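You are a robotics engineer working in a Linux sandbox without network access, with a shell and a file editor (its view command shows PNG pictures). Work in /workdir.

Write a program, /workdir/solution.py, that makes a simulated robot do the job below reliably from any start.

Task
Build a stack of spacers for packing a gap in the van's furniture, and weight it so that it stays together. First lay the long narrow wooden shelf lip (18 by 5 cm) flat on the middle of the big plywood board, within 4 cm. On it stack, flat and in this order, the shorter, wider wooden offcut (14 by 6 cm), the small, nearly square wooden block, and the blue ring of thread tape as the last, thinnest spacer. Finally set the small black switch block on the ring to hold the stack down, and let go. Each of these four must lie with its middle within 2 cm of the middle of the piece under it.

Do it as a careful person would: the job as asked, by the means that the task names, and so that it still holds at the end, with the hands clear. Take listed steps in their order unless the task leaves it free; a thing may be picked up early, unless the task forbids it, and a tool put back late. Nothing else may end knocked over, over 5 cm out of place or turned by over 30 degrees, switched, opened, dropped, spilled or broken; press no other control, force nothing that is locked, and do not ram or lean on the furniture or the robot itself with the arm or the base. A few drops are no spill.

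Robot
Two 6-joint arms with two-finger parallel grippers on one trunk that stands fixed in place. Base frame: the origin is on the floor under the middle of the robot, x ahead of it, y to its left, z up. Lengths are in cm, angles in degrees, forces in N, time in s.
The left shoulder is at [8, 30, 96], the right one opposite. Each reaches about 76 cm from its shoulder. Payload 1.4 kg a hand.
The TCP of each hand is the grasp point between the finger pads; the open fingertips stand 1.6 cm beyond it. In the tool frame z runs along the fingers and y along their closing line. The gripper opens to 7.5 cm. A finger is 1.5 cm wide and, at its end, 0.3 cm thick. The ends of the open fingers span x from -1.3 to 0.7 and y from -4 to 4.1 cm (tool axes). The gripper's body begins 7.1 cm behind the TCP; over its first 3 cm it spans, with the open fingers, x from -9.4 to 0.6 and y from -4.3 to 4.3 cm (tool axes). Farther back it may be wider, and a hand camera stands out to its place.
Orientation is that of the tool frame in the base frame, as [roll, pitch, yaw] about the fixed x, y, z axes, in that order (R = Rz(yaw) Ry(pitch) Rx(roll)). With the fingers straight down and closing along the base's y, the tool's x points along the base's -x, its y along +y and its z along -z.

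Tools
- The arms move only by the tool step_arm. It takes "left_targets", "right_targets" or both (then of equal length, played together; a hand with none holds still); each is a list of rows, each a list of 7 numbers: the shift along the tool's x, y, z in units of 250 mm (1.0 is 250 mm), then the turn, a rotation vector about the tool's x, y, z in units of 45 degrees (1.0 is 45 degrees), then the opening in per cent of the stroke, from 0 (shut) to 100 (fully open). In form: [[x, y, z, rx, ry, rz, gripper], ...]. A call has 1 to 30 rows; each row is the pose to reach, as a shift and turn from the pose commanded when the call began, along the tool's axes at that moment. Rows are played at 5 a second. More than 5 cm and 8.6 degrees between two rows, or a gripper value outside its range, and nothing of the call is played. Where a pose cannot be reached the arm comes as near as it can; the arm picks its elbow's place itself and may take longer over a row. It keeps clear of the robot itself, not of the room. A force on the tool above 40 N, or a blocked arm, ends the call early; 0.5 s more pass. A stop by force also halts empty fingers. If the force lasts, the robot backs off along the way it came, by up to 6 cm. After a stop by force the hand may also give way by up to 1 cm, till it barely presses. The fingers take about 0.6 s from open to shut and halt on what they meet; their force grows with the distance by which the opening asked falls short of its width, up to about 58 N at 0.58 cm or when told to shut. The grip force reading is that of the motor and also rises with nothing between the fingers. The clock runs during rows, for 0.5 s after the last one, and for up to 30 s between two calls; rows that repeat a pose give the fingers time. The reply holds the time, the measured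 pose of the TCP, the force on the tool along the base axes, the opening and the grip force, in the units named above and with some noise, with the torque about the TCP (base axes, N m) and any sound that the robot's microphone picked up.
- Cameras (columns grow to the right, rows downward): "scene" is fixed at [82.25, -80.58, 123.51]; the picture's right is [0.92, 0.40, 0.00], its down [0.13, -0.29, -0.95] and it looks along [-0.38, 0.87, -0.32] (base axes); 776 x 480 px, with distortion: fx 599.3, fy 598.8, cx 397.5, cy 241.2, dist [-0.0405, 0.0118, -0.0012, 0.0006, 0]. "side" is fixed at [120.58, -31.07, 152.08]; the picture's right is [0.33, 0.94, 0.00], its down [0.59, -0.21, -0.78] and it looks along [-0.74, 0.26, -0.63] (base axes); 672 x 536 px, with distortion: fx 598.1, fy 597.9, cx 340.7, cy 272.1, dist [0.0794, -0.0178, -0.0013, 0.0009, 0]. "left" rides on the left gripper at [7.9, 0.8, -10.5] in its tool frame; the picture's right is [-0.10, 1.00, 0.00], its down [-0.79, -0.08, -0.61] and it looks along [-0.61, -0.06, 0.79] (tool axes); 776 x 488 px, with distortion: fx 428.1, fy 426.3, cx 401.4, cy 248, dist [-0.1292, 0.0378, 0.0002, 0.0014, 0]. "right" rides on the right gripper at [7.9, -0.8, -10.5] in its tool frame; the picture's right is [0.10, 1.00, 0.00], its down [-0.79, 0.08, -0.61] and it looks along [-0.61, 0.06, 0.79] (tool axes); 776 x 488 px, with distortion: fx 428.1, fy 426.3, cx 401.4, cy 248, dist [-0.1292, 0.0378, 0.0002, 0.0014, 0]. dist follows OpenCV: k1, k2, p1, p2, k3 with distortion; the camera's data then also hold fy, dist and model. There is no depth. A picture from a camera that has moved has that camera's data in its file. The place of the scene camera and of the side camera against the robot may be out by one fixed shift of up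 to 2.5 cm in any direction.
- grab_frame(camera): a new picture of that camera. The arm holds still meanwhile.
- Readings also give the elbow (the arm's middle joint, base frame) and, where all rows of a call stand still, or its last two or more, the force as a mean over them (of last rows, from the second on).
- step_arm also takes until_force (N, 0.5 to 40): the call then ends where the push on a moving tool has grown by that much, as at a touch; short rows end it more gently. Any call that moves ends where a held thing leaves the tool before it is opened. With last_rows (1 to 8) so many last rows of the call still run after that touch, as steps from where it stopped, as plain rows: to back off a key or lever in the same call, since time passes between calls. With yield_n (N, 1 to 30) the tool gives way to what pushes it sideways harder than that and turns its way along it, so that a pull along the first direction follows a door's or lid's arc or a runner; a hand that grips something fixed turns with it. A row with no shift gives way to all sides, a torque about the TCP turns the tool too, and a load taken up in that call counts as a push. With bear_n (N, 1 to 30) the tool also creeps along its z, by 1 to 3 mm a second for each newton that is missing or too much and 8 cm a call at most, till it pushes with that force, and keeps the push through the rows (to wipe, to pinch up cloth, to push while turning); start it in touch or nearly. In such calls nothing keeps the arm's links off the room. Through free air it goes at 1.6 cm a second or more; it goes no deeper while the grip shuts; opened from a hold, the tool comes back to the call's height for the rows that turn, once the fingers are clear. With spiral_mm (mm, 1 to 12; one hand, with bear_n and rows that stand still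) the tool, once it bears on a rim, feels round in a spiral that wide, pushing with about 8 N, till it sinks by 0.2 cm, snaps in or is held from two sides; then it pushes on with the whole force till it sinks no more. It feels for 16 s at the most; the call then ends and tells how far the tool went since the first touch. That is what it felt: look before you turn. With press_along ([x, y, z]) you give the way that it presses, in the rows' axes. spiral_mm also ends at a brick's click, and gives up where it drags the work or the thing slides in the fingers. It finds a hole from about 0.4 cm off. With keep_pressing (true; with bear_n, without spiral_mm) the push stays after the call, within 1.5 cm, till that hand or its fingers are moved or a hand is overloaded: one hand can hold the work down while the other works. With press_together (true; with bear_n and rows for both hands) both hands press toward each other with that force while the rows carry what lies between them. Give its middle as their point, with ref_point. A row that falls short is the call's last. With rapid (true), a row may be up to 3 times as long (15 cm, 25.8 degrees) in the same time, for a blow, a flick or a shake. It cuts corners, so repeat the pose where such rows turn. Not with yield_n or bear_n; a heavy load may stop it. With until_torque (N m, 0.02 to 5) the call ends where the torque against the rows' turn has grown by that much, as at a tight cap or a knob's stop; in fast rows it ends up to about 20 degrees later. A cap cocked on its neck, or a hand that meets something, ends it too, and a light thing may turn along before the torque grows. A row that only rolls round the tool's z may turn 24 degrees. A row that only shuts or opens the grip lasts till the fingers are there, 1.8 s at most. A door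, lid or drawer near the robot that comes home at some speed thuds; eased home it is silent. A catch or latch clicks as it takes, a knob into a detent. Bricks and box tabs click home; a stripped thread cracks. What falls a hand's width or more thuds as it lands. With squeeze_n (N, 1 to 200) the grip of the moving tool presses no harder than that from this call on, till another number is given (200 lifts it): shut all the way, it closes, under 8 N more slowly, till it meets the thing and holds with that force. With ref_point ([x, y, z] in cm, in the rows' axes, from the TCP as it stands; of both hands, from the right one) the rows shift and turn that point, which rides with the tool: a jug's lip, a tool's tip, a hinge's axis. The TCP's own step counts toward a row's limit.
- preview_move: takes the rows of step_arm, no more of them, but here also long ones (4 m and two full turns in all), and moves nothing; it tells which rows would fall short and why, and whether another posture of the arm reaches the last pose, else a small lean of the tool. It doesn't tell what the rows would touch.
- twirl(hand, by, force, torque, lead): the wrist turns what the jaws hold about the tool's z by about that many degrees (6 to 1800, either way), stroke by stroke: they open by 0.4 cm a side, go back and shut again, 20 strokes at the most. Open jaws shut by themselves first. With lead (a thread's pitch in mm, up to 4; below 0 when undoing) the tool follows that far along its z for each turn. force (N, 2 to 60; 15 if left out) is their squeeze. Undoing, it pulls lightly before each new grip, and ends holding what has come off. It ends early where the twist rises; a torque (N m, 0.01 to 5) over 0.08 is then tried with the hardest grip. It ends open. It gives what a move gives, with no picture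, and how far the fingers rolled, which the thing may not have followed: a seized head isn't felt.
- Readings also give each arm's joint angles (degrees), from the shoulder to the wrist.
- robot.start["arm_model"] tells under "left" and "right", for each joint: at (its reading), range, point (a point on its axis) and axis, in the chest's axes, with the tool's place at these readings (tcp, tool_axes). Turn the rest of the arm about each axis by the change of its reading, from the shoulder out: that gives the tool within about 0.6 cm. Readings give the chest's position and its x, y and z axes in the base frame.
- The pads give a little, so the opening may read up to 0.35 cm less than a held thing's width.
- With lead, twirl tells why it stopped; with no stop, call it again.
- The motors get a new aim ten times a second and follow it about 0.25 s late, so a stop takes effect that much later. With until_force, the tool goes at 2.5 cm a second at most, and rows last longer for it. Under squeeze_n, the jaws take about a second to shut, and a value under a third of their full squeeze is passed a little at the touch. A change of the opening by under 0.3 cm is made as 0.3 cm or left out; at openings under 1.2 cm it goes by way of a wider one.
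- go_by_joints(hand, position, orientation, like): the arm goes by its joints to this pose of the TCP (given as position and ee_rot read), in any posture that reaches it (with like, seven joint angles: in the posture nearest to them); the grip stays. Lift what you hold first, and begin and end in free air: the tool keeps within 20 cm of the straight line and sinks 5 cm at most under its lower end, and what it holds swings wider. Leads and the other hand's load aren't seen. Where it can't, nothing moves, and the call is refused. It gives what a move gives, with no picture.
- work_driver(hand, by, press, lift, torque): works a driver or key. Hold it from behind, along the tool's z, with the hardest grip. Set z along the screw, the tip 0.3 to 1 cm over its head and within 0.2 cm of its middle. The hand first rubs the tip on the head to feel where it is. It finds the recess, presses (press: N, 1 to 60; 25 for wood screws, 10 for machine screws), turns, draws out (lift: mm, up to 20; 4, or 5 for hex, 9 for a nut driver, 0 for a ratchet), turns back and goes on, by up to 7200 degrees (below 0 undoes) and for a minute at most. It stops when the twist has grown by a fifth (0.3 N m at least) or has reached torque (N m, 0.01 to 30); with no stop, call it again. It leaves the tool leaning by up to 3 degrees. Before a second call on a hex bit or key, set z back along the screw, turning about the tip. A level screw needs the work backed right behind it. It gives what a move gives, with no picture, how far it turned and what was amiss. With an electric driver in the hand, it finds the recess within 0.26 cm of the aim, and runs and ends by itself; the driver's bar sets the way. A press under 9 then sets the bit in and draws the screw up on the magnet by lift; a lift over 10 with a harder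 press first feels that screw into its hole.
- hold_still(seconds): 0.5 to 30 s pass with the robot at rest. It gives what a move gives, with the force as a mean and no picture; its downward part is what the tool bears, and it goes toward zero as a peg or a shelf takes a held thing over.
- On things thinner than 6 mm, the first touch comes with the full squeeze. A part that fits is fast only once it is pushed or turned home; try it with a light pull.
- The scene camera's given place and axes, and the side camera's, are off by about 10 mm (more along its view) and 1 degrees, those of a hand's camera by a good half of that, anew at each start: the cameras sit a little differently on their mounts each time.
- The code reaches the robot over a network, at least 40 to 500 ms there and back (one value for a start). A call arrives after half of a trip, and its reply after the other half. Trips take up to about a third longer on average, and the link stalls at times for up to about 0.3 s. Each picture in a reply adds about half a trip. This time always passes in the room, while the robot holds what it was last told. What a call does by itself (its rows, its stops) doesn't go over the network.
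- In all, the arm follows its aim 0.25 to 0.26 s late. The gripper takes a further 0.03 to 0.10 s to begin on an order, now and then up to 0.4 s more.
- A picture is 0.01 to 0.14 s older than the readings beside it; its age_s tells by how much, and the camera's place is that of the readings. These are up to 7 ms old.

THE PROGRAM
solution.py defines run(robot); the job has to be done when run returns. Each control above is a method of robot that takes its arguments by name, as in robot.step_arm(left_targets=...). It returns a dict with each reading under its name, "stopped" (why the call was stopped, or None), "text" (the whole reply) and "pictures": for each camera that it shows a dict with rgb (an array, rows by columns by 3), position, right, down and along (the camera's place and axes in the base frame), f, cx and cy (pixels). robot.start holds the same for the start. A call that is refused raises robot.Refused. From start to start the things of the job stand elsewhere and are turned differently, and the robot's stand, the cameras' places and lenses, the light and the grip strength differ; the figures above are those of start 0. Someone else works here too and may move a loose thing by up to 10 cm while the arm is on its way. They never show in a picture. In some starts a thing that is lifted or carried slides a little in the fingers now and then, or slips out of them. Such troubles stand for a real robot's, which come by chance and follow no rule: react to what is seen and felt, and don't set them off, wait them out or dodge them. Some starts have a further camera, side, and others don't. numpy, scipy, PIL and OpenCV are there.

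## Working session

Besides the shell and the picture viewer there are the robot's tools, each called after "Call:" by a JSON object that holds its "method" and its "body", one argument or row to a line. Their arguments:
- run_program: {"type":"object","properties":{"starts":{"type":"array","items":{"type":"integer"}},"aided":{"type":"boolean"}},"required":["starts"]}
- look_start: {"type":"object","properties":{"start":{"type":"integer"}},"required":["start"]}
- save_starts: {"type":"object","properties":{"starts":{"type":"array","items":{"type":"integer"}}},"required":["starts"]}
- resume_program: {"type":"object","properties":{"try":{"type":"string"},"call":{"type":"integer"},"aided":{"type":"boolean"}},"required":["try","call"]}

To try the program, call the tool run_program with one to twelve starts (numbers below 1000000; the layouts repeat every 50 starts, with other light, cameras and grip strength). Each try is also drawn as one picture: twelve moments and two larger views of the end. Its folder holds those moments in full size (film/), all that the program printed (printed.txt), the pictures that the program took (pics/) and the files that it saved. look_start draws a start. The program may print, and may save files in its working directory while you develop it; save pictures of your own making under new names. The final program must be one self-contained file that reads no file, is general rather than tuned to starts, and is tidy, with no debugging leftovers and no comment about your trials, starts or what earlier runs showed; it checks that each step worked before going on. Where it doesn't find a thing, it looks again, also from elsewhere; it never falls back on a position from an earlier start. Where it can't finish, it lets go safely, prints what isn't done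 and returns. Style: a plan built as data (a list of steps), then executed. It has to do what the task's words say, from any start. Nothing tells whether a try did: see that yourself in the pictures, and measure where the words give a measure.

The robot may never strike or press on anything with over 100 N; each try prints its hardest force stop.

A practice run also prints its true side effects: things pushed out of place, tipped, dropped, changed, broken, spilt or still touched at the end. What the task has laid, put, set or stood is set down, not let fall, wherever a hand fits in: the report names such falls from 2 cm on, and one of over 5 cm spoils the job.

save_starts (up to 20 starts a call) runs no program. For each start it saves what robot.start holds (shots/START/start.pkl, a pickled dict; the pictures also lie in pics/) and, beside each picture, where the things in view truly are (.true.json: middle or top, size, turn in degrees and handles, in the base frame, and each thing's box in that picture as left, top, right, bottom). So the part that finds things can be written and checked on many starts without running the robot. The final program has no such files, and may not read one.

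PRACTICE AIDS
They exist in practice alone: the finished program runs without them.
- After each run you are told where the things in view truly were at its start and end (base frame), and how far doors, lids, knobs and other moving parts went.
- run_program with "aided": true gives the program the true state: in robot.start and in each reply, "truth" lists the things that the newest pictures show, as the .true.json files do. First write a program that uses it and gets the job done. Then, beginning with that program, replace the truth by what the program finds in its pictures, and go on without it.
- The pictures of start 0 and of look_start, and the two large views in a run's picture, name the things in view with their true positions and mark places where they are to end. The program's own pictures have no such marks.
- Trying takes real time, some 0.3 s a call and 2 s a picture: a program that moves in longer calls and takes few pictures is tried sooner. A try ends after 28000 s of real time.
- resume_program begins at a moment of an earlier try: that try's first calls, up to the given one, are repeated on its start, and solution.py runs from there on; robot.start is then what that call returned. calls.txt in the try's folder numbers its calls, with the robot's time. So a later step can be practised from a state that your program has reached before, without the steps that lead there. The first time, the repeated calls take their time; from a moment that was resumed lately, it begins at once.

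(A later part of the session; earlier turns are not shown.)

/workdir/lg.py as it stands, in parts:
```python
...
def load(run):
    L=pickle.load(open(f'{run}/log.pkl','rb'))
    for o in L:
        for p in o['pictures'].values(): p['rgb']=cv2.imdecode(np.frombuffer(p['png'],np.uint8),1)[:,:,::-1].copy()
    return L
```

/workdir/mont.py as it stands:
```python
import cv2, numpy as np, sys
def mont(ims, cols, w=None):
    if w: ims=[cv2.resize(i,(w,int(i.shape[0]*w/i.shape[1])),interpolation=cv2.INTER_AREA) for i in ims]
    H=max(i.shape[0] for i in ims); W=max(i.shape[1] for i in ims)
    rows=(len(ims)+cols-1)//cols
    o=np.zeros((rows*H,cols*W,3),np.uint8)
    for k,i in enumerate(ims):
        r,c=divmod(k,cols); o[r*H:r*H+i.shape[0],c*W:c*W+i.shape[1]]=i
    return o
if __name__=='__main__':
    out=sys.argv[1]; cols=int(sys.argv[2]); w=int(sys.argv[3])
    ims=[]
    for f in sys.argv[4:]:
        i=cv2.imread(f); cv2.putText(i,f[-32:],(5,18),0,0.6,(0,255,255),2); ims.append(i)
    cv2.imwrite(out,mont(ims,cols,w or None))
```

```bash
cd /workdir && cat src/c_picture.py src/d_world.py
```

```text
# ---------------------------------------------------------------- pictures

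GAMMA = 2.2


class Picture:
    """One picture of a hand's camera, with the means to find edges in it."""
    DIRECTIONS = 8

    def __init__(self, shot):
        self.rgb = np.asarray(shot["rgb"])[..., :3].astype(np.float32)
        self.size = np.array(self.rgb.shape[1::-1])
        self.focal = np.array([shot["f"], shot.get("fy", shot["f"])])
        self.middle = np.array([shot["cx"], shot["cy"]])
        self.lens = np.array(shot.get("dist", [0] * 5), float)[:4]
        self.given = frame(shot["position"], np.column_stack([shot["right"], shot["down"], shot["along"]]))
        self.soft = cv2.GaussianBlur(self.rgb ** GAMMA, (0, 0), 0.7) ** (1 / GAMMA)
        self.log = np.log(cv2.GaussianBlur(self.rgb, (0, 0), 1.0) + 12)
        self.warmth = self.log[..., 0] - self.log[..., 2]
        self.hidden = np.zeros(self.rgb.shape[:2], np.uint8)
        slopes = [cv2.Sobel(self.log, -1, dx, 1 - dx) / 8 for dx in (1, 0)]
        self.whiten = self._whitening(slopes)
        self.maps = self._edge_maps([cv2.transform(slope, self.whiten) for slope in slopes])

    def _whitening(self, slopes):
        """The colour scaling under which grain and the bench's stripes have unit size."""
        wooden = (self.warmth > 0.2) & (self.log[..., 1] > np.percentile(self.log[..., 1], 45))
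        if wooden.mean() < 0.02:
            wooden[:] = True
        samples = np.vstack([cv2.blur(slope, (3, 3))[wooden][::5] for slope in slopes]).astype(float)
        kept = samples[np.linalg.norm(samples, axis=1) <= np.percentile(np.linalg.norm(samples, axis=1), 90)]
        for _ in range(3):
            values, vectors = np.linalg.eigh(kept.T @ kept / len(kept) + 1e-7 * np.eye(3))
            whiten = (vectors / np.sqrt(values)).T
            kept = samples[np.linalg.norm(samples @ whiten.T, axis=1) < 4]
        return whiten.astype(np.float32)

    def _edge_maps(self, slopes):
        """At half size, per blur and direction: how much more edge there is than round about."""
        strengths = []
        for angle in np.arange(self.DIRECTIONS) * np.pi / self.DIRECTIONS:
            stroke = np.zeros((11, 11), np.float32)
            for step in np.linspace(-5, 5, 41):
                stroke[round(5 + step * np.cos(angle)), round(5 - step * np.sin(angle))] += 1 / 41
            across = cv2.filter2D(cv2.addWeighted(slopes[0], np.cos(angle), slopes[1], np.sin(angle), 0), -1, stroke)
            strengths.append(np.sqrt(cv2.transform(across * across, np.ones((1, 3), np.float32))))
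        maps = []
        for i, strength in enumerate(strengths):
            clear = np.maximum(strength - strengths[i - self.DIRECTIONS // 2], 0) ** 2
            edge = cv2.resize(clear / (clear + 12), None, fx=0.5, fy=0.5, interpolation=cv2.INTER_AREA)
            levels = [cv2.GaussianBlur(cv2.dilate(edge, np.ones((grow, grow))), (0, 0), blur)
                      for grow, blur in ((3, 2.2), (1, 1.3), (1, 0.5))]
            maps.append([level - 0.7 * cv2.blur(level, (21, 21)) for level in levels])
        return np.array(maps).swapaxes(0, 1)

    def project(self, points):
        """Pixels of points that are given in the camera's axes."""
        depth = np.maximum(points[..., 2], 0.5)
        x, y = points[..., 0] / depth, points[..., 1] / depth
        k1, k2, p1, p2 = self.lens
        square = np.minimum(x * x + y * y, 2.5)
        scale = 1 + k1 * square + k2 * square * square
        bent = [x * scale + 2 * p1 * x * y + p2 * (square + 2 * x * x),
                y * scale + p1 * (square + 2 * y * y) + 2 * p2 * x * y]
        return np.stack(bent, axis=-1) * self.focal + self.middle

    def hide_fingers(self, mount, opening, rim):
        to_camera = inverse(mount)
        self.hidden[:] = 0
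        for side in (1, -1):
            outline = np.vstack([FINGER_BACK[::-1], FINGER_FRONT, FINGER_ROOT[:2]])
            outline = np.vstack([finger_points(outline, opening, side), finger_points(FINGER_ROOT[3:], opening, side)])
            pixels = self.project(apply(to_camera, outline))
            pixels = np.insert(pixels, -1, pixels[-2:] + [0, 300], axis=0)
            cv2.fillPoly(self.hidden, [np.rint(pixels).astype(np.int32)], 1)
        rail = self.project(apply(to_camera, [[0.6, y, -6.2] for y in np.linspace(-1, 1, 5) * (opening / 2 + 2.5)]))
        cv2.fillPoly(self.hidden, [np.rint(np.vstack([rail, rail[[-1, 0]] + [0, 300]])).astype(np.int32)], 1)
        self.hidden = cv2.dilate(self.hidden, cv2.getStructuringElement(cv2.MORPH_ELLIPSE, (2 * rim + 1,) * 2))

    def inside(self, pixels, border=3):
        return ((pixels > border) & (pixels < self.size - 1 - border)).all(axis=-1)

    def in_sight(self, pixels):
        x, y = np.moveaxis(np.clip(np.rint(pixels), 0, self.size - 1).astype(int), -1, 0)
        return self.inside(pixels) & (self.hidden[y, x] == 0)

    def match(self, a, b, normals, tones, reach):
        """For strokes from a to b: how far along its normal the nearest fitting edge lies, and how clear it is."""
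        steps = np.arange(-reach - 2.5, reach + 2.6, 0.5)
        grid = (a[:, None, None] + (b - a)[:, None, None] * np.linspace(0.06, 0.94, 9)[None, None, :, None]
                + normals[:, None, None] * steps[None, :, None, None]).astype(np.float32)
        profile = cv2.remap(self.soft, grid.reshape(len(a), -1, 2), None, cv2.INTER_LINEAR,
                            borderMode=cv2.BORDER_REPLICATE).reshape(*grid.shape[:3], 3).mean(axis=2)
        level = cv2.blur(profile, (9, 1))[:, 1:-1] + 12
        rise, steps = profile[:, 2:] - profile[:, :-2], steps[1:-1]
        slope = (rise / level) @ self.whiten.T
        strength = np.linalg.norm(slope, axis=2)
        strength *= np.where(((rise / level) * tones[:, None]).sum(axis=2) >= 0, 1, 0.3)
        peak = (strength >= np.roll(strength, 1, axis=1)) & (strength > np.roll(strength, -1, axis=1))
        clear = peak * strength ** 2 / (strength ** 2 + 12) * (abs(steps) <= reach)
        best = (clear * strength ** 0.25 * np.exp(-(steps / reach) ** 2)).argmax(axis=1).clip(4, len(steps) - 5)
        rows, near = np.arange(len(a)), best[:, None] + np.arange(-4, 5)
        light = (profile / 255) ** GAMMA
        even = (light[:, 2:] - light[:, :-2])[rows[:, None], near] / (level[rows, best][:, None] / 255) ** GAMMA
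        bump = ((even @ self.whiten.T) * (even[:, 4:5] @ self.whiten.T)).sum(axis=2)
        bump = np.maximum(bump - 0.5 * bump.max(axis=1, keepdims=True), 0) + 1e-9
        return (bump * steps[near]).sum(axis=1) / bump.sum(axis=1), clear[rows, best]

    def from_above(self, image, camera, xs, ys, z):
        """The image as a map of the level z, and which cells of it are in sight."""
        grid = np.stack(np.meshgrid(xs, ys, [z], indexing="ij"), axis=-1)[:, :, 0]
        points = apply(inverse(camera), grid)
        pixels = self.project(points)
        seen = self.in_sight(pixels) & (points[..., 2] > 3)
        return cv2.remap(image, pixels.astype(np.float32), None, cv2.INTER_LINEAR), seen


# ---------------------------------------------------------------- what is where

def spread(cm, degrees):
    return np.r_[np.broadcast_to(cm, 3), np.radians(np.broadcast_to(degrees, 3))]


# An arm's errors: joint offsets, the shoulder's mount, the camera's seat, and a rest that varies with posture.
OFFSETS, MOUNT, SEAT, REST = slice(0, 6), slice(6, 12), slice(12, 18), slice(18, 24)
ARM_SPREAD = np.r_[0.25, 0.3, 0.2, 3.0, 1.5, 2.7, spread([0.2, 0.3, 0.12], [0.2, 0.3, 0.3]),
                   spread([0.45, 0.45, 0.7], [0.3, 0.25, 0.7]), spread(0.1, 0.15)]
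USUAL_OFFSETS = np.array([0, 0.3, 0.05, 0, 0, 0])
USUAL_MOUNT = spread([0, 0, -0.2], [0, -1.0, 0])
SAG = np.array([0, 0.12, 0.08, 0.41, 0, 0])
UPRIGHT = np.array([0.0, 26, 93, 61, 90, 0])    # in this posture the wrist's offsets leave the TCP in place
LYING = spread([1.0, 1.0, 0.02], [0.1, 0.1, 8])
SETTLED = spread([0.3, 0.3, 0.03], [0.1, 0.1, 3])


@dataclass
class Strokes:
    """Short pieces of the edges that a picture should show, in their owners' axes."""
    owner: np.ndarray
    edge: np.ndarray
    a: np.ndarray
    b: np.ndarray
    inward: np.ndarray
    tone: np.ndarray

    def only(self, kept):
        return Strokes(*(column[kept] for column in vars(self).values()))


class World:
    """A Kalman filter over the errors of both arms and the poses of the things."""

    def __init__(self, start):
        self.kinematics = {hand: Kinematics(start, hand) for hand in HANDS}
        sizes = {**{hand: len(ARM_SPREAD) for hand in HANDS}, **{name: 6 for name in SHAPES}}
        ends = np.cumsum(list(sizes.values()))
        self.index = {key: np.arange(end - size, end) for (key, size), end in zip(sizes.items(), ends)}
        self.state, self.cov = np.zeros(ends[-1]), np.eye(ends[-1])
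        self.anchor, self.holder = {}, {}
        self.joints, self.loads, self.opening, self.given_seat, self.levers = {}, {}, {}, {}, {}
        self.random = np.random.default_rng(0)
        for hand in HANDS:
            self._reset(self.index[hand], ARM_SPREAD)
            self.read(hand, start)
            pose, points, axes = self.kinematics[hand].chain(UPRIGHT)
            self.levers[hand] = np.radians(np.cross(axes, pose[:3, 3] - points))[3:]
            self.given_seat[hand] = inverse(self.kinematics[hand].tool) @ Picture(start["pictures"][hand]).given

    def _reset(self, index, sigma):
        self.state[index], self.cov[index], self.cov[:, index] = 0, 0, 0
        self.cov[index, index] = np.square(sigma)

    def read(self, hand, reply):
        """Takes over an arm's readings; the farther it has moved, the less is known of its rest error."""
        kinematics = self.kinematics[hand]
        coarse = np.array(reply[hand + "_joint angles"])[kinematics.used]
        fine = kinematics.solve(read_pose(reply, hand), coarse, margin=-5)
        joints = coarse if fine is None or abs(fine - coarse).max() > 1 else fine
        if hand in self.joints:
            keep, rest = np.exp(-np.linalg.norm(joints - self.joints[hand]) / 20), self.index[hand][REST]
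            self.state[rest] *= keep
            self.cov[rest] *= keep
            self.cov[:, rest] *= keep
            self.cov[rest, rest] += (1 - keep ** 2) * ARM_SPREAD[REST] ** 2
        self.joints[hand], self.loads[hand] = joints, kinematics.loads(joints)
        self.opening[hand] = reply[hand + "_opening"]

    def tool(self, hand, state=None, joints=None):
        """Where the tool really is, now or at other joint readings."""
        errors = (self.state if state is None else state)[self.index[hand]]
        loads = self.loads[hand] if joints is None else self.kinematics[hand].loads(joints)
        joints = self.joints[hand] if joints is None else joints
        pose = self.kinematics[hand].forward(joints + USUAL_OFFSETS + errors[OFFSETS] + SAG * loads)
        shoulder = self.kinematics[hand].points[1]
        pose[:3, 3] -= shoulder + errors[OFFSETS][3:] @ self.levers[hand]
        pose = nudge(USUAL_MOUNT + errors[MOUNT]) @ pose @ nudge(errors[REST])
        pose[:3, 3] += shoulder
        return pose

    def joints_for(self, hand, goal, seed, margin=1.0):
        """The joint readings at which the tool really is at the goal, or None."""
        kinematics, joints = self.kinematics[hand], seed
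        for _ in range(3):
            error = inverse(self.tool(hand, joints=joints)) @ kinematics.forward(joints)
            joints = kinematics.solve(goal @ error, joints, margin)
            if joints is None:
                break
        return joints

    def seat(self, hand, state=None):
        """The camera's pose in the tool's axes."""
        return self.given_seat[hand] @ nudge((self.state if state is None else state)[self.index[hand][SEAT]])

    def camera(self, hand):
        return self.tool(hand) @ self.seat(hand)

    def local(self, name, state=None):
        """A thing's pose in the base frame, or in the axes of the tool that holds it."""
        return self.anchor[name] @ nudge((self.state if state is None else state)[self.index[name]])

    def pose(self, name):
        return self.tool(self.holder[name]) @ self.local(name) if self.holder[name] else self.local(name)

    def put(self, name, pose, sigma, holder=None):
        self.anchor[name] = inverse(self.tool(holder)) @ pose if holder else pose
        self.holder[name] = holder
        self._reset(self.index[name], sigma * (np.arange(6) < (6 if SHAPES[name].period else 5)) + 1e-5)

    def forget(self, name):
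        self.anchor.pop(name, None)
        self.holder.pop(name, None)

    def save(self):
        return self.state.copy(), self.cov.copy(), dict(self.anchor), dict(self.holder)

    def restore(self, saved):
        self.state, self.cov, self.anchor, self.holder = (part.copy() for part in saved)

    def _in_camera(self, hand, state):
        """The frame of each thing, and of the fingers, in the camera's axes."""
        frames = {"fingers": inverse(self.seat(hand, state))}
        frames[hand], frames[None] = frames["fingers"], frames["fingers"] @ inverse(self.tool(hand, state))
        for name, holder in self.holder.items():
            if holder not in frames:
                frames[holder] = frames[None] @ self.tool(holder, state)
            frames[name] = frames[holder] @ self.local(name, state)
        return frames

    def _pixels(self, picture, hand, strokes, points, state):
        frames, placed = self._in_camera(hand, state), np.empty_like(points)
        for owner in set(strokes.owner):
            placed[..., strokes.owner == owner, :] = apply(frames[owner], points[..., strokes.owner == owner, :])
        return picture.project(placed)

    def _strokes(self, picture, hand, names):
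        frames, rows = self._in_camera(hand, self.state), []
        for name in names:
            if name == "fingers":
                edges = [(*finger_points(line[i:i + 2], self.opening[hand], side), np.array([0, way * side, 0]), "black")
                         for line, way in ((FINGER_BACK, 1), (FINGER_FRONT, -1)) for i in (0, 1) for side in (1, -1)]
            else:
                edges = [edge for part in SHAPES[name].parts for edge in part.edges(inverse(frames[name])[:3, 3])]
            for number, (a, b, inward, tone) in enumerate(edges):
                length = np.linalg.norm(b - a) * picture.focal[0] / max(apply(frames[name], (a + b) / 2)[2], 8)
                cuts = np.linspace(a, b, max(1, round(length / 20)) + 1)
                rows += [(name, number, p, q, inward / np.linalg.norm(inward), TONES[tone]) for p, q in zip(cuts, cuts[1:])]
        strokes = Strokes(*(np.array(column) for column in zip(*rows)))
        middles = (strokes.a + strokes.b) / 2
        for owner in names:
            middles[strokes.owner == owner] = apply(frames[owner], middles[strokes.owner == owner])
        kept = (middles[:, 2] > 3) & picture.inside(picture.project(middles), -60)
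        for name in self.anchor:
            back = inverse(frames[name])
            for part in SHAPES[name].parts:
                rim = np.where(strokes.owner == name, -0.02, np.where(strokes.owner == "fingers", 0.3, -0.02))
                kept &= ~part.hides(apply(back, middles), back[:3, 3], rim[:, None])
        return strokes.only(kept)

    def _slopes(self, picture, hand, strokes, index):
        """The strokes' middles in pixels, and how they move with these parts of the state."""
        middles = (strokes.a + strokes.b) / 2
        pixels, slopes = self._pixels(picture, hand, strokes, middles, self.state), []
        for i in index:
            state = self.state.copy()
            state[i] += 1e-4
            slopes.append((self._pixels(picture, hand, strokes, middles, state) - pixels) / 1e-4)
        return pixels, np.stack(slopes, axis=-1)

    def _search(self, picture, hand, names, index, cov):
        """Moves these parts of the state, within their covariance, to where the edges fit best."""
        strokes = self._strokes(picture, hand, names) if names else None
        if not names or len(strokes.owner) < 5:
            return
        pixels, slopes = self._slopes(picture, hand, strokes, index)
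        values, vectors = np.linalg.eigh(cov)
        root = vectors * np.sqrt(values.clip(0))
        ends = self._pixels(picture, hand, strokes, np.array([strokes.a, strokes.b]), self.state)
        along = ends[1] - ends[0]
        weights = np.minimum(np.linalg.norm(along, axis=1) / 20, 1.3).astype(np.float32)
        direction = np.rint(np.arctan2(along[:, 0], -along[:, 1]) / np.pi * Picture.DIRECTIONS).astype(int)
        _, sizes, ways = np.linalg.svd((slopes @ root).reshape(-1, len(index)), full_matrices=False)
        sizes /= np.sqrt(len(pixels))
        ways, sizes = ways[sizes > 0.3], sizes[sizes > 0.3]
        if not len(sizes):
            return
        moves = (slopes @ root @ ways.T).reshape(-1, len(sizes)).T.astype(np.float32) / 2
        blind = np.ones(picture.maps.shape[2:], bool)
        blind[2:-2, 2:-2] = False if names == ["fingers"] else picture.hidden[::2, ::2][2:-2, 2:-2] > 0
        maps = np.where(blind, np.float32(0.08), picture.maps)
        guesses = 1.3 * self.random.standard_normal((int(np.clip(4 * np.prod(1 + sizes / 3), 500, 12000)), len(sizes)))
        guesses[0] = 0
        for level, jitter, kept in ((0, 3, 150), (0, 2, 100), (1, 1.5, 60), (1, 1, 40), (2, 0.7, 20), (2, 0.4, 8), (2, 0, 1)):
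            spots = (guesses.astype(np.float32) @ moves).reshape(len(guesses), -1, 2) + (pixels / 2 + 0.25).astype(np.float32)
            x, y = (spots[..., i].clip(0, blind.shape[1 - i] - 1).astype(np.int32) for i in (0, 1))
            score = maps[level][direction % Picture.DIRECTIONS, y, x] @ weights - 0.12 * (guesses ** 2).sum(axis=1)
            best = guesses[np.argsort(-score)[:kept]]
            guesses = np.tile(best, (max(2, 1500 // kept), 1))
            guesses[len(best):] += self.random.standard_normal(guesses[len(best):].shape) * np.minimum(jitter / sizes, 0.5)
        self.state[index] += root @ ways.T @ best[0]

    def _measure(self, picture, hand, strokes, reach):
        """Each stroke's normal, the offset of its edge, that edge's clearness, and the stroke's worth."""
        middles = (strokes.a + strokes.b) / 2
        points = np.array([strokes.a, strokes.b, middles, middles + 0.05 * strokes.inward])
        a, b, middle, inner = self._pixels(picture, hand, strokes, points, self.state)
        length = np.linalg.norm(b - a, axis=1)
        normals = (b - a)[:, ::-1] * [-1, 1] / np.maximum(length, 1e-6)[:, None]
        normals *= np.where(((inner - middle) * normals).sum(axis=1) < 0, -1, 1)[:, None]
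        offsets, clear = picture.match(a, b, normals, strokes.tone, reach)
        seen = np.where(strokes.owner == "fingers", picture.inside(middle), picture.in_sight(a) & picture.in_sight(b))
        return normals, offsets, clear, seen * np.minimum(length / 20, 1)

    def _refine(self, picture, hand, names, prior, reaches, trust=1.0):
        """An iterated filter update from the present state. Gives each owner's fit."""
        keys = {hand} | {key for name in names if name != "fingers" for key in (name, self.holder[name]) if key}
        index = np.concatenate([self.index[key] for key in sorted(keys)])
        strokes, gain = self._strokes(picture, hand, names), None
        if not len(strokes.owner):
            self.state = prior.copy()
            return {name: Fit(0, 0) for name in names}
        for count, reach in enumerate(reaches):
            if count % 2 == 0:
                slopes = self._slopes(picture, hand, strokes, index)[1]
            normals, offsets, clear, worth = self._measure(picture, hand, strokes, reach)
            rows = np.einsum("ij,ijk->ik", normals, slopes)
            wanted, left = offsets + rows @ (self.state - prior)[index], offsets
            for _ in range(3):
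                weights = trust * worth * clear / (1 + (left / (0.3 * reach)) ** 2) ** 2
                information = rows.T @ (rows * weights[:, None])
                gain = self.cov[:, index] @ np.linalg.inv(np.eye(len(index)) + information @ self.cov[np.ix_(index, index)])
                self.state = prior + gain @ rows.T @ (weights * wanted)
                left = wanted - rows @ (self.state - prior)[index]
        self.cov -= gain @ information @ self.cov[index]
        self.cov = (self.cov + self.cov.T) / 2
        return self._fits(picture, hand, strokes, names)

    def _fits(self, picture, hand, strokes, names):
        _, offsets, clear, worth = self._measure(picture, hand, strokes, 2.5)
        met = worth * np.minimum(clear / 0.6, 1) * np.clip(2 - abs(offsets), 0, 1)
        return {name: Fit(worth[strokes.owner == name].sum(), met[strokes.owner == name].sum()) for name in names}

    def _own_cov(self, name):
        return self.cov[np.ix_(self.index[name], self.index[name])]

    def seat_camera(self, hand, picture):
        """Finds how the camera sits on its mount, from the open fingers in its picture."""
        prior, seat = self.state.copy(), self.index[hand][SEAT]
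        self._search(picture, hand, ["fingers"], seat, self.cov[np.ix_(seat, seat)])
        return self._refine(picture, hand, ["fingers"], prior, (4, 3, 2), trust=0.2)["fingers"]

    def observe(self, hand, picture, names):
        """Fits these known things to a picture. Gives the fit of each."""
        prior = self.state.copy()
        picture.hide_fingers(self.seat(hand), self.opening[hand], 6)
        loose = [name for name in names if np.trace(self._own_cov(name)) > 0.1]
        firm = [name for name in names if name not in loose]
        self._search(picture, hand, firm, self.index[hand], self._own_cov(hand))
        for name in loose:
            self._search(picture, hand, [name], self.index[name], self._own_cov(name))
        return self._refine(picture, hand, names, prior, (5, 4, 3, 2.5, 2, 2))


@dataclass
class Fit:
    """How many strokes of a thing a picture should show, and how many it does."""
    due: float
    met: float

    @property
    def share(self):
        return self.met / max(self.due, 1e-6)
```

```bash
cd /workdir && cat src/f_arm.py hook.py dev.py exp7.py det0.py
```

```text
# ---------------------------------------------------------------- moving an arm

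class Trouble(Exception):
    """A step did not go as planned and has to be thought over."""


class Arm:
    """Moves one arm by its joints, and makes up for their friction."""
    FRICTION = np.array([0.15, 0.6, 0.45, 0.5, 0.22, 0.18])

    def __init__(self, robot, world, hand):
        self.robot, self.world, self.hand = robot, world, hand
        self.kinematics = world.kinematics[hand]
        self.command, self.aim = read_pose(robot.start, hand), world.joints[hand].copy()
        self.lag = {1: self.FRICTION.copy(), -1: -self.FRICTION}
        self.way = np.zeros(6)
        self.grip = 100.0

    @property
    def joints(self):
        return self.world.joints[self.hand]

    def _play(self, aims, **options):
        for first in range(0, len(aims), 30):
            poses = [self.kinematics.forward(aim) for aim in aims[first:first + 30]]
            steps = [inverse(self.command) @ pose for pose in poses]
            rows = [[*(step[:3, 3] / 25).tolist(), *(np.degrees(turn_vector(step[:3, :3])) / 45).tolist(), self.grip]
                    for step in steps]
            reply = self.robot.step_arm(**{self.hand + "_targets": rows}, **options)
            for hand in HANDS:
                self.world.read(hand, reply)
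            self.command, self.aim = poses[-1], aims[first:first + 30][-1]
            if reply["stopped"]:
                self.command, self.aim = read_pose(reply, self.hand), self.joints.copy()
                raise Trouble(f"the {self.hand} arm was stopped: {reply['stopped']}")

    def follow(self, path, pace=3.0):
        """Goes through these joint readings, by about so many cm a row."""
        aims, aim, at = [], self.aim, self.joints
        moved = np.zeros(6, bool)
        for joints in self.kinematics.sample([at, *path], pace)[1:]:
            moving = abs(joints - at) > 0.06
            self.way = np.where(moving, np.sign(joints - at), self.way)
            wanted = np.where(moving, joints + np.where(self.way > 0, self.lag[1], self.lag[-1]), aim)
            wanted = wanted.clip(self.kinematics.range[:, 0] + 0.3, self.kinematics.range[:, 1] - 0.3)
            aims += self.kinematics.sample([aim, wanted], 4.5, 8)[1:]
            aim, at, moved = wanted, np.where(moving, joints, at), moved | moving
        if moved.any():
            self._play(aims + aims[-1:])
            for way, lag in self.lag.items():
                seen = (self.aim - self.joints).clip(way * self.FRICTION - 1.5, way * self.FRICTION + 1.5)
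                lag += np.where(moved & (self.way == way), 0.25 * (seen - lag), 0)

    def reach(self, goal):
        joints = self.world.joints_for(self.hand, goal, self.joints)
        if joints is None:
            raise Trouble(f"the {self.hand} arm can't reach there")
        return joints

    def glide(self, goal, pace=1.0):
        """Takes the tool along a straight line."""
        start = self.world.tool(self.hand)
        count = int(apart(start, goal)[0] / 1.5) + 1
        self.follow([self.reach(between(start, goal, (i + 1) / count)) for i in range(count)], pace)

    def settle(self, goal, within=0.1, tries=4):
        """Corrects till the tool is that near to the goal. Gives what is left, in cm."""
        for _ in range(tries):
            if apart(self.world.tool(self.hand), goal)[0] < within:
                break
            self.glide(goal)
        return apart(self.world.tool(self.hand), goal)[0]

    def set_jaws(self, opening, squeeze=200):
        self.grip = float(np.clip(100 * opening / FULL_OPENING, 0, 100))
        self._play([self.aim] * 3, squeeze_n=squeeze)
        return self.world.opening[self.hand]


# ---- development only
import pickle, time, builtins
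np.set_printoptions(precision=2, suppress=True, linewidth=220)
NAMES={'plywood offcut':'board','shelf lip':'lip','bamboo offcut':'offcut','mounting block':'block','thread tape':'ring','switch block':'switch'}
def truth_list(o): return o['truth'] if isinstance(o['truth'],list) else o['truth']['things']
def truth_of(o):
    return {NAMES[t['name']]:flat(t['centre'][0],t['centre'][1],t['foot_top_z'][0],t['yaw']-(42 if NAMES[t['name']]=='board' else 0)) for t in truth_list(o) if t['name'] in NAMES}
def slim(r):
    o={k:v for k,v in r.items() if k!='pictures'}
    o['pictures']={c:dict(p) for c,p in r.get('pictures',{}).items()}
    for p in o['pictures'].values(): p['png']=cv2.imencode('.png',np.asarray(p.pop('rgb'))[:,:,::-1])[1].tobytes()
    return o
class Spy:
    def __init__(s,robot): s._r=robot; s.start=robot.start; s.Refused=robot.Refused; s.log=[dict(slim(robot.start),call='start')]; s.truth=truth_of(robot.start) if 'truth' in robot.start else {}
    def __getattr__(s,k):
        def f(**kw):
            r=getattr(s._r,k)(**kw); s.log.append(dict(slim(r),call=k,args=kw))
            if k=='grab_frame' and r.get('truth'): s.truth.update(truth_of(r))
            return r
        return f
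    def dump(s): pickle.dump(s.log,open('log.pkl','wb'))
def draw(w,pic,hand,names=None,s=1,text=''):
    im=cv2.resize(pic.rgb[:,:,::-1].astype(np.uint8),None,fx=s,fy=s,interpolation=cv2.INTER_CUBIC)
    names=names or list(w.anchor)+['fingers']
    st=w._strokes(pic,hand,names)
    if len(st.owner):
        a,b=w._pixels(pic,hand,st,np.array([st.a,st.b]),w.state); n,off,cl,wo=w._measure(pic,hand,st,2.5)
        for p,q,o,c,k in zip(a,b,off,cl,wo):
            if k>0: cv2.line(im,tuple((((p*.75+q*.25)+.5)*s*16-8).astype(int).tolist()),tuple((((p*.25+q*.75)+.5)*s*16-8).astype(int).tolist()),(0,255,0) if abs(o)<1.5 and c>.3 else (0,0,255),1,cv2.LINE_AA,4)
    cs=cv2.findContours(cv2.resize(pic.hidden,None,fx=s,fy=s),cv2.RETR_EXTERNAL,cv2.CHAIN_APPROX_SIMPLE)[0]; cv2.drawContours(im,cs,-1,(120,60,0),1)
    cv2.putText(im,text,(5,20),0,.6,(0,255,255),2)
    return im
from lib import *
import pickle,glob,sys,time
from lg import load
from mont import mont
np.set_printoptions(precision=2,suppress=True,linewidth=220)
NAMES={'plywood offcut':'board','shelf lip':'lip','bamboo offcut':'offcut','mounting block':'block','thread tape':'ring','switch block':'switch'}
def truth_of(o):
    T=o['truth'] if isinstance(o['truth'],list) else o['truth']['things']
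    return {NAMES[t['name']]:flat(t['centre'][0],t['centre'][1],t['foot_top_z'][0],t['yaw']-(42 if NAMES[t['name']]=='board' else 0)) for t in T if t['name'] in NAMES}
def draw(w,pic,hand,names=None,s=1,text=''):
    im=cv2.resize(pic.rgb[:,:,::-1].astype(np.uint8),None,fx=s,fy=s,interpolation=cv2.INTER_CUBIC)
    names=names or list(w.anchor)+['fingers']
    st=w._strokes(pic,hand,names)
    if len(st.owner):
        a,b=w._pixels(pic,hand,st,np.array([st.a,st.b]),w.state); n,off,cl,wo=w._measure(pic,hand,st,2.5)
        for p,q,o,c,k in zip(a,b,off,cl,wo):
            if k>0: cv2.line(im,tuple((((p*.75+q*.25)+.5)*s*16-8).astype(int).tolist()),tuple((((p*.25+q*.75)+.5)*s*16-8).astype(int).tolist()),(0,255,0) if abs(o)<1.5 and c>.3 else (0,0,255),1,cv2.LINE_AA,4)
    cs=cv2.findContours(cv2.resize(pic.hidden,None,fx=s,fy=s),cv2.RETR_EXTERNAL,cv2.CHAIN_APPROX_SIMPLE)[0]; cv2.drawContours(im,cs,-1,(120,60,0),1)
    cv2.putText(im,text,(5,20),0,.6,(0,255,255),2)
    return im
import json
def layout(s):
    T={}
    for f in sorted(glob.glob(f'/workdir/shots/{s}/pics/*.true.json')): T.update(truth_of({'truth':json.load(open(f))}))
    return T
def start_of(s): return pickle.load(open(f'/workdir/shots/{s}/start.pkl','rb'))

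def run(robot):
    robot=Spy(robot); w=World(robot.start); A={h:Arm(robot,w,h) for h in HANDS}
    for h,a in A.items():
        sg=SIDE[h]; a.glide(shifted(w.tool(h),[0,0,8]),3); a.follow([a.reach(tool_frame([30,36*sg,106],12*sg,30))],4); a.home=a.joints.copy()
    for h,a in A.items():
        sg=SIDE[h]
        for q in ([5,-5,67,83,106,-112],[55,7,58,84,130,-112],[22,21,39,83,63,107],[-16,-5,78,70,55,97]):
            a.follow([np.array(q,float)],4); robot.grab_frame(camera=h)
        a.follow([a.home],4)
    robot.dump()
from dev import *
xs=np.arange(30,86,.3); ys=np.arange(-56,56,.3); ims=[]
for run in sorted(glob.glob('runs/009_*')):
    L=load(run); w=World(L[0]); k=0
    for o in L[1:]:
        if o['call']=='step_arm': [w.read(h,o) for h in HANDS]; continue
        k+=1
        if k not in (1,2,5,6,7): continue
        h=list(o['pictures'])[0]; pic=Picture(o['pictures'][h]); w.seat_camera(h,pic); pic.hide_fingers(w.seat(h),7.5,8)
        rgb,seen=pic.from_above(pic.rgb,w.camera(h),xs,ys,91.8)
        ims+=[(rgb*seen[...,None])[::-1,::-1,::-1].astype(np.uint8)]
cv2.imwrite('v/a.png',mont(ims,5))
```

```bash
cd /workdir && cat lg.py mont.py && python3 - <<'E'
from dev import *
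L=load(sorted(glob.glob('runs/009_*'))[0])
print([ (o['call'],list(o.get('pictures',{}))) for o in L][:30])
o=[o for o in L if o['call']=='grab_frame'][1]
print(o.keys()); print(json.dumps(o['truth'])[:3000])
E
```

```text
import pickle,cv2,numpy as np
def load(run):
    L=pickle.load(open(f'{run}/log.pkl','rb'))
    for o in L:
        for p in o['pictures'].values(): p['rgb']=cv2.imdecode(np.frombuffer(p['png'],np.uint8),1)[:,:,::-1].copy()
    return L
import cv2, numpy as np, sys
def mont(ims, cols, w=None):
    if w: ims=[cv2.resize(i,(w,int(i.shape[0]*w/i.shape[1])),interpolation=cv2.INTER_AREA) for i in ims]
    H=max(i.shape[0] for i in ims); W=max(i.shape[1] for i in ims)
    rows=(len(ims)+cols-1)//cols
    o=np.zeros((rows*H,cols*W,3),np.uint8)
    for k,i in enumerate(ims):
        r,c=divmod(k,cols); o[r*H:r*H+i.shape[0],c*W:c*W+i.shape[1]]=i
    return o
if __name__=='__main__':
    out=sys.argv[1]; cols=int(sys.argv[2]); w=int(sys.argv[3])
    ims=[]
    for f in sys.argv[4:]:
        i=cv2.imread(f); cv2.putText(i,f[-32:],(5,18),0,0.6,(0,255,255),2); ims.append(i)
    cv2.imwrite(out,mont(ims,cols,w or None))
[('start', ['scene', 'right', 'left', 'side']), ('step_arm', []), ('step_arm', []), ('step_arm', []), ('step_arm', []), ('step_arm', []), ('step_arm', []), ('grab_frame', ['left']), ('step_arm', []), ('grab_frame', ['left']), ('step_arm', []), ('step_arm', []), ('grab_frame', ['left']), ('step_arm', []), ('grab_frame', ['left']), ('step_arm', []), ('step_arm', []), ('step_arm', []), ('grab_frame', ['right']), ('step_arm', []), ('grab_frame', ['right']), ('step_arm', []), ('step_arm', []), ('grab_frame', ['right']), ('step_arm', []), ('grab_frame', ['right']), ('step_arm', [])]
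dict_keys(['stopped', 'text', 'taken', 'truth', 'pictures', 'call', 'args'])
[{"name": "shelf lip", "centre": [64.4, 32.1, 90.9], "size": [18.0, 5.0, 1.9], "yaw": -41.0, "tilt": 0, "foot_top_z": [90.0, 91.9]}, {"name": "plywood offcut", "centre": [65.7, 3.2, 90.9], "size": [24.6, 27.2, 1.8], "yaw": 42.0, "tilt": 0, "foot_top_z": [90.0, 91.8]}, {"name": "bamboo offcut", "centre": [63.4, -21.4, 90.9], "size": [14.0, 6.0, 1.9], "yaw": 180.0, "tilt": 0, "foot_top_z": [90.0, 91.9]}, {"name": "mounting block", "centre": [53.0, -7.0, 90.9], "size": [7.0, 6.0, 1.9], "yaw": 90.0, "tilt": 0, "foot_top_z": [90.0, 91.9]}, {"name": "thread tape", "centre": [53.0, 5.0, 90.8], "size": [5.4, 5.4, 1.5], "yaw": 90.0, "tilt": 0, "foot_top_z": [90.0, 91.5]}, {"name": "switch block", "centre": [53.0, 17.0, 91.5], "size": [5.5, 4.0, 3.0], "yaw": 90.0, "tilt": 0, "foot_top_z": [90.0, 93.0]}, {"name": "first pronged nut", "centre": [53.0, -7.0, 92.5], "moves": "slides", "axis": [0.0, 0.0, -1.0], "now": 0.0, "shut_open": [0.0, 0.8]}]
```

```bash
cd /workdir && OMP_NUM_THREADS=1 python3 - <<'E'
from dev import *
ims=[]
for run in sorted(glob.glob('runs/009_*'))[:4]:
    L=load(run); k=0
    for o in L[1:]:
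        if o['call']=='grab_frame':
            k+=1
            if k in (2,6): ims.append(list(o['pictures'].values())[0]['rgb'][::-1,::-1,::-1].copy())
cv2.imwrite('v/a.png',mont(ims,2))
E
```

```text
(no output)
```

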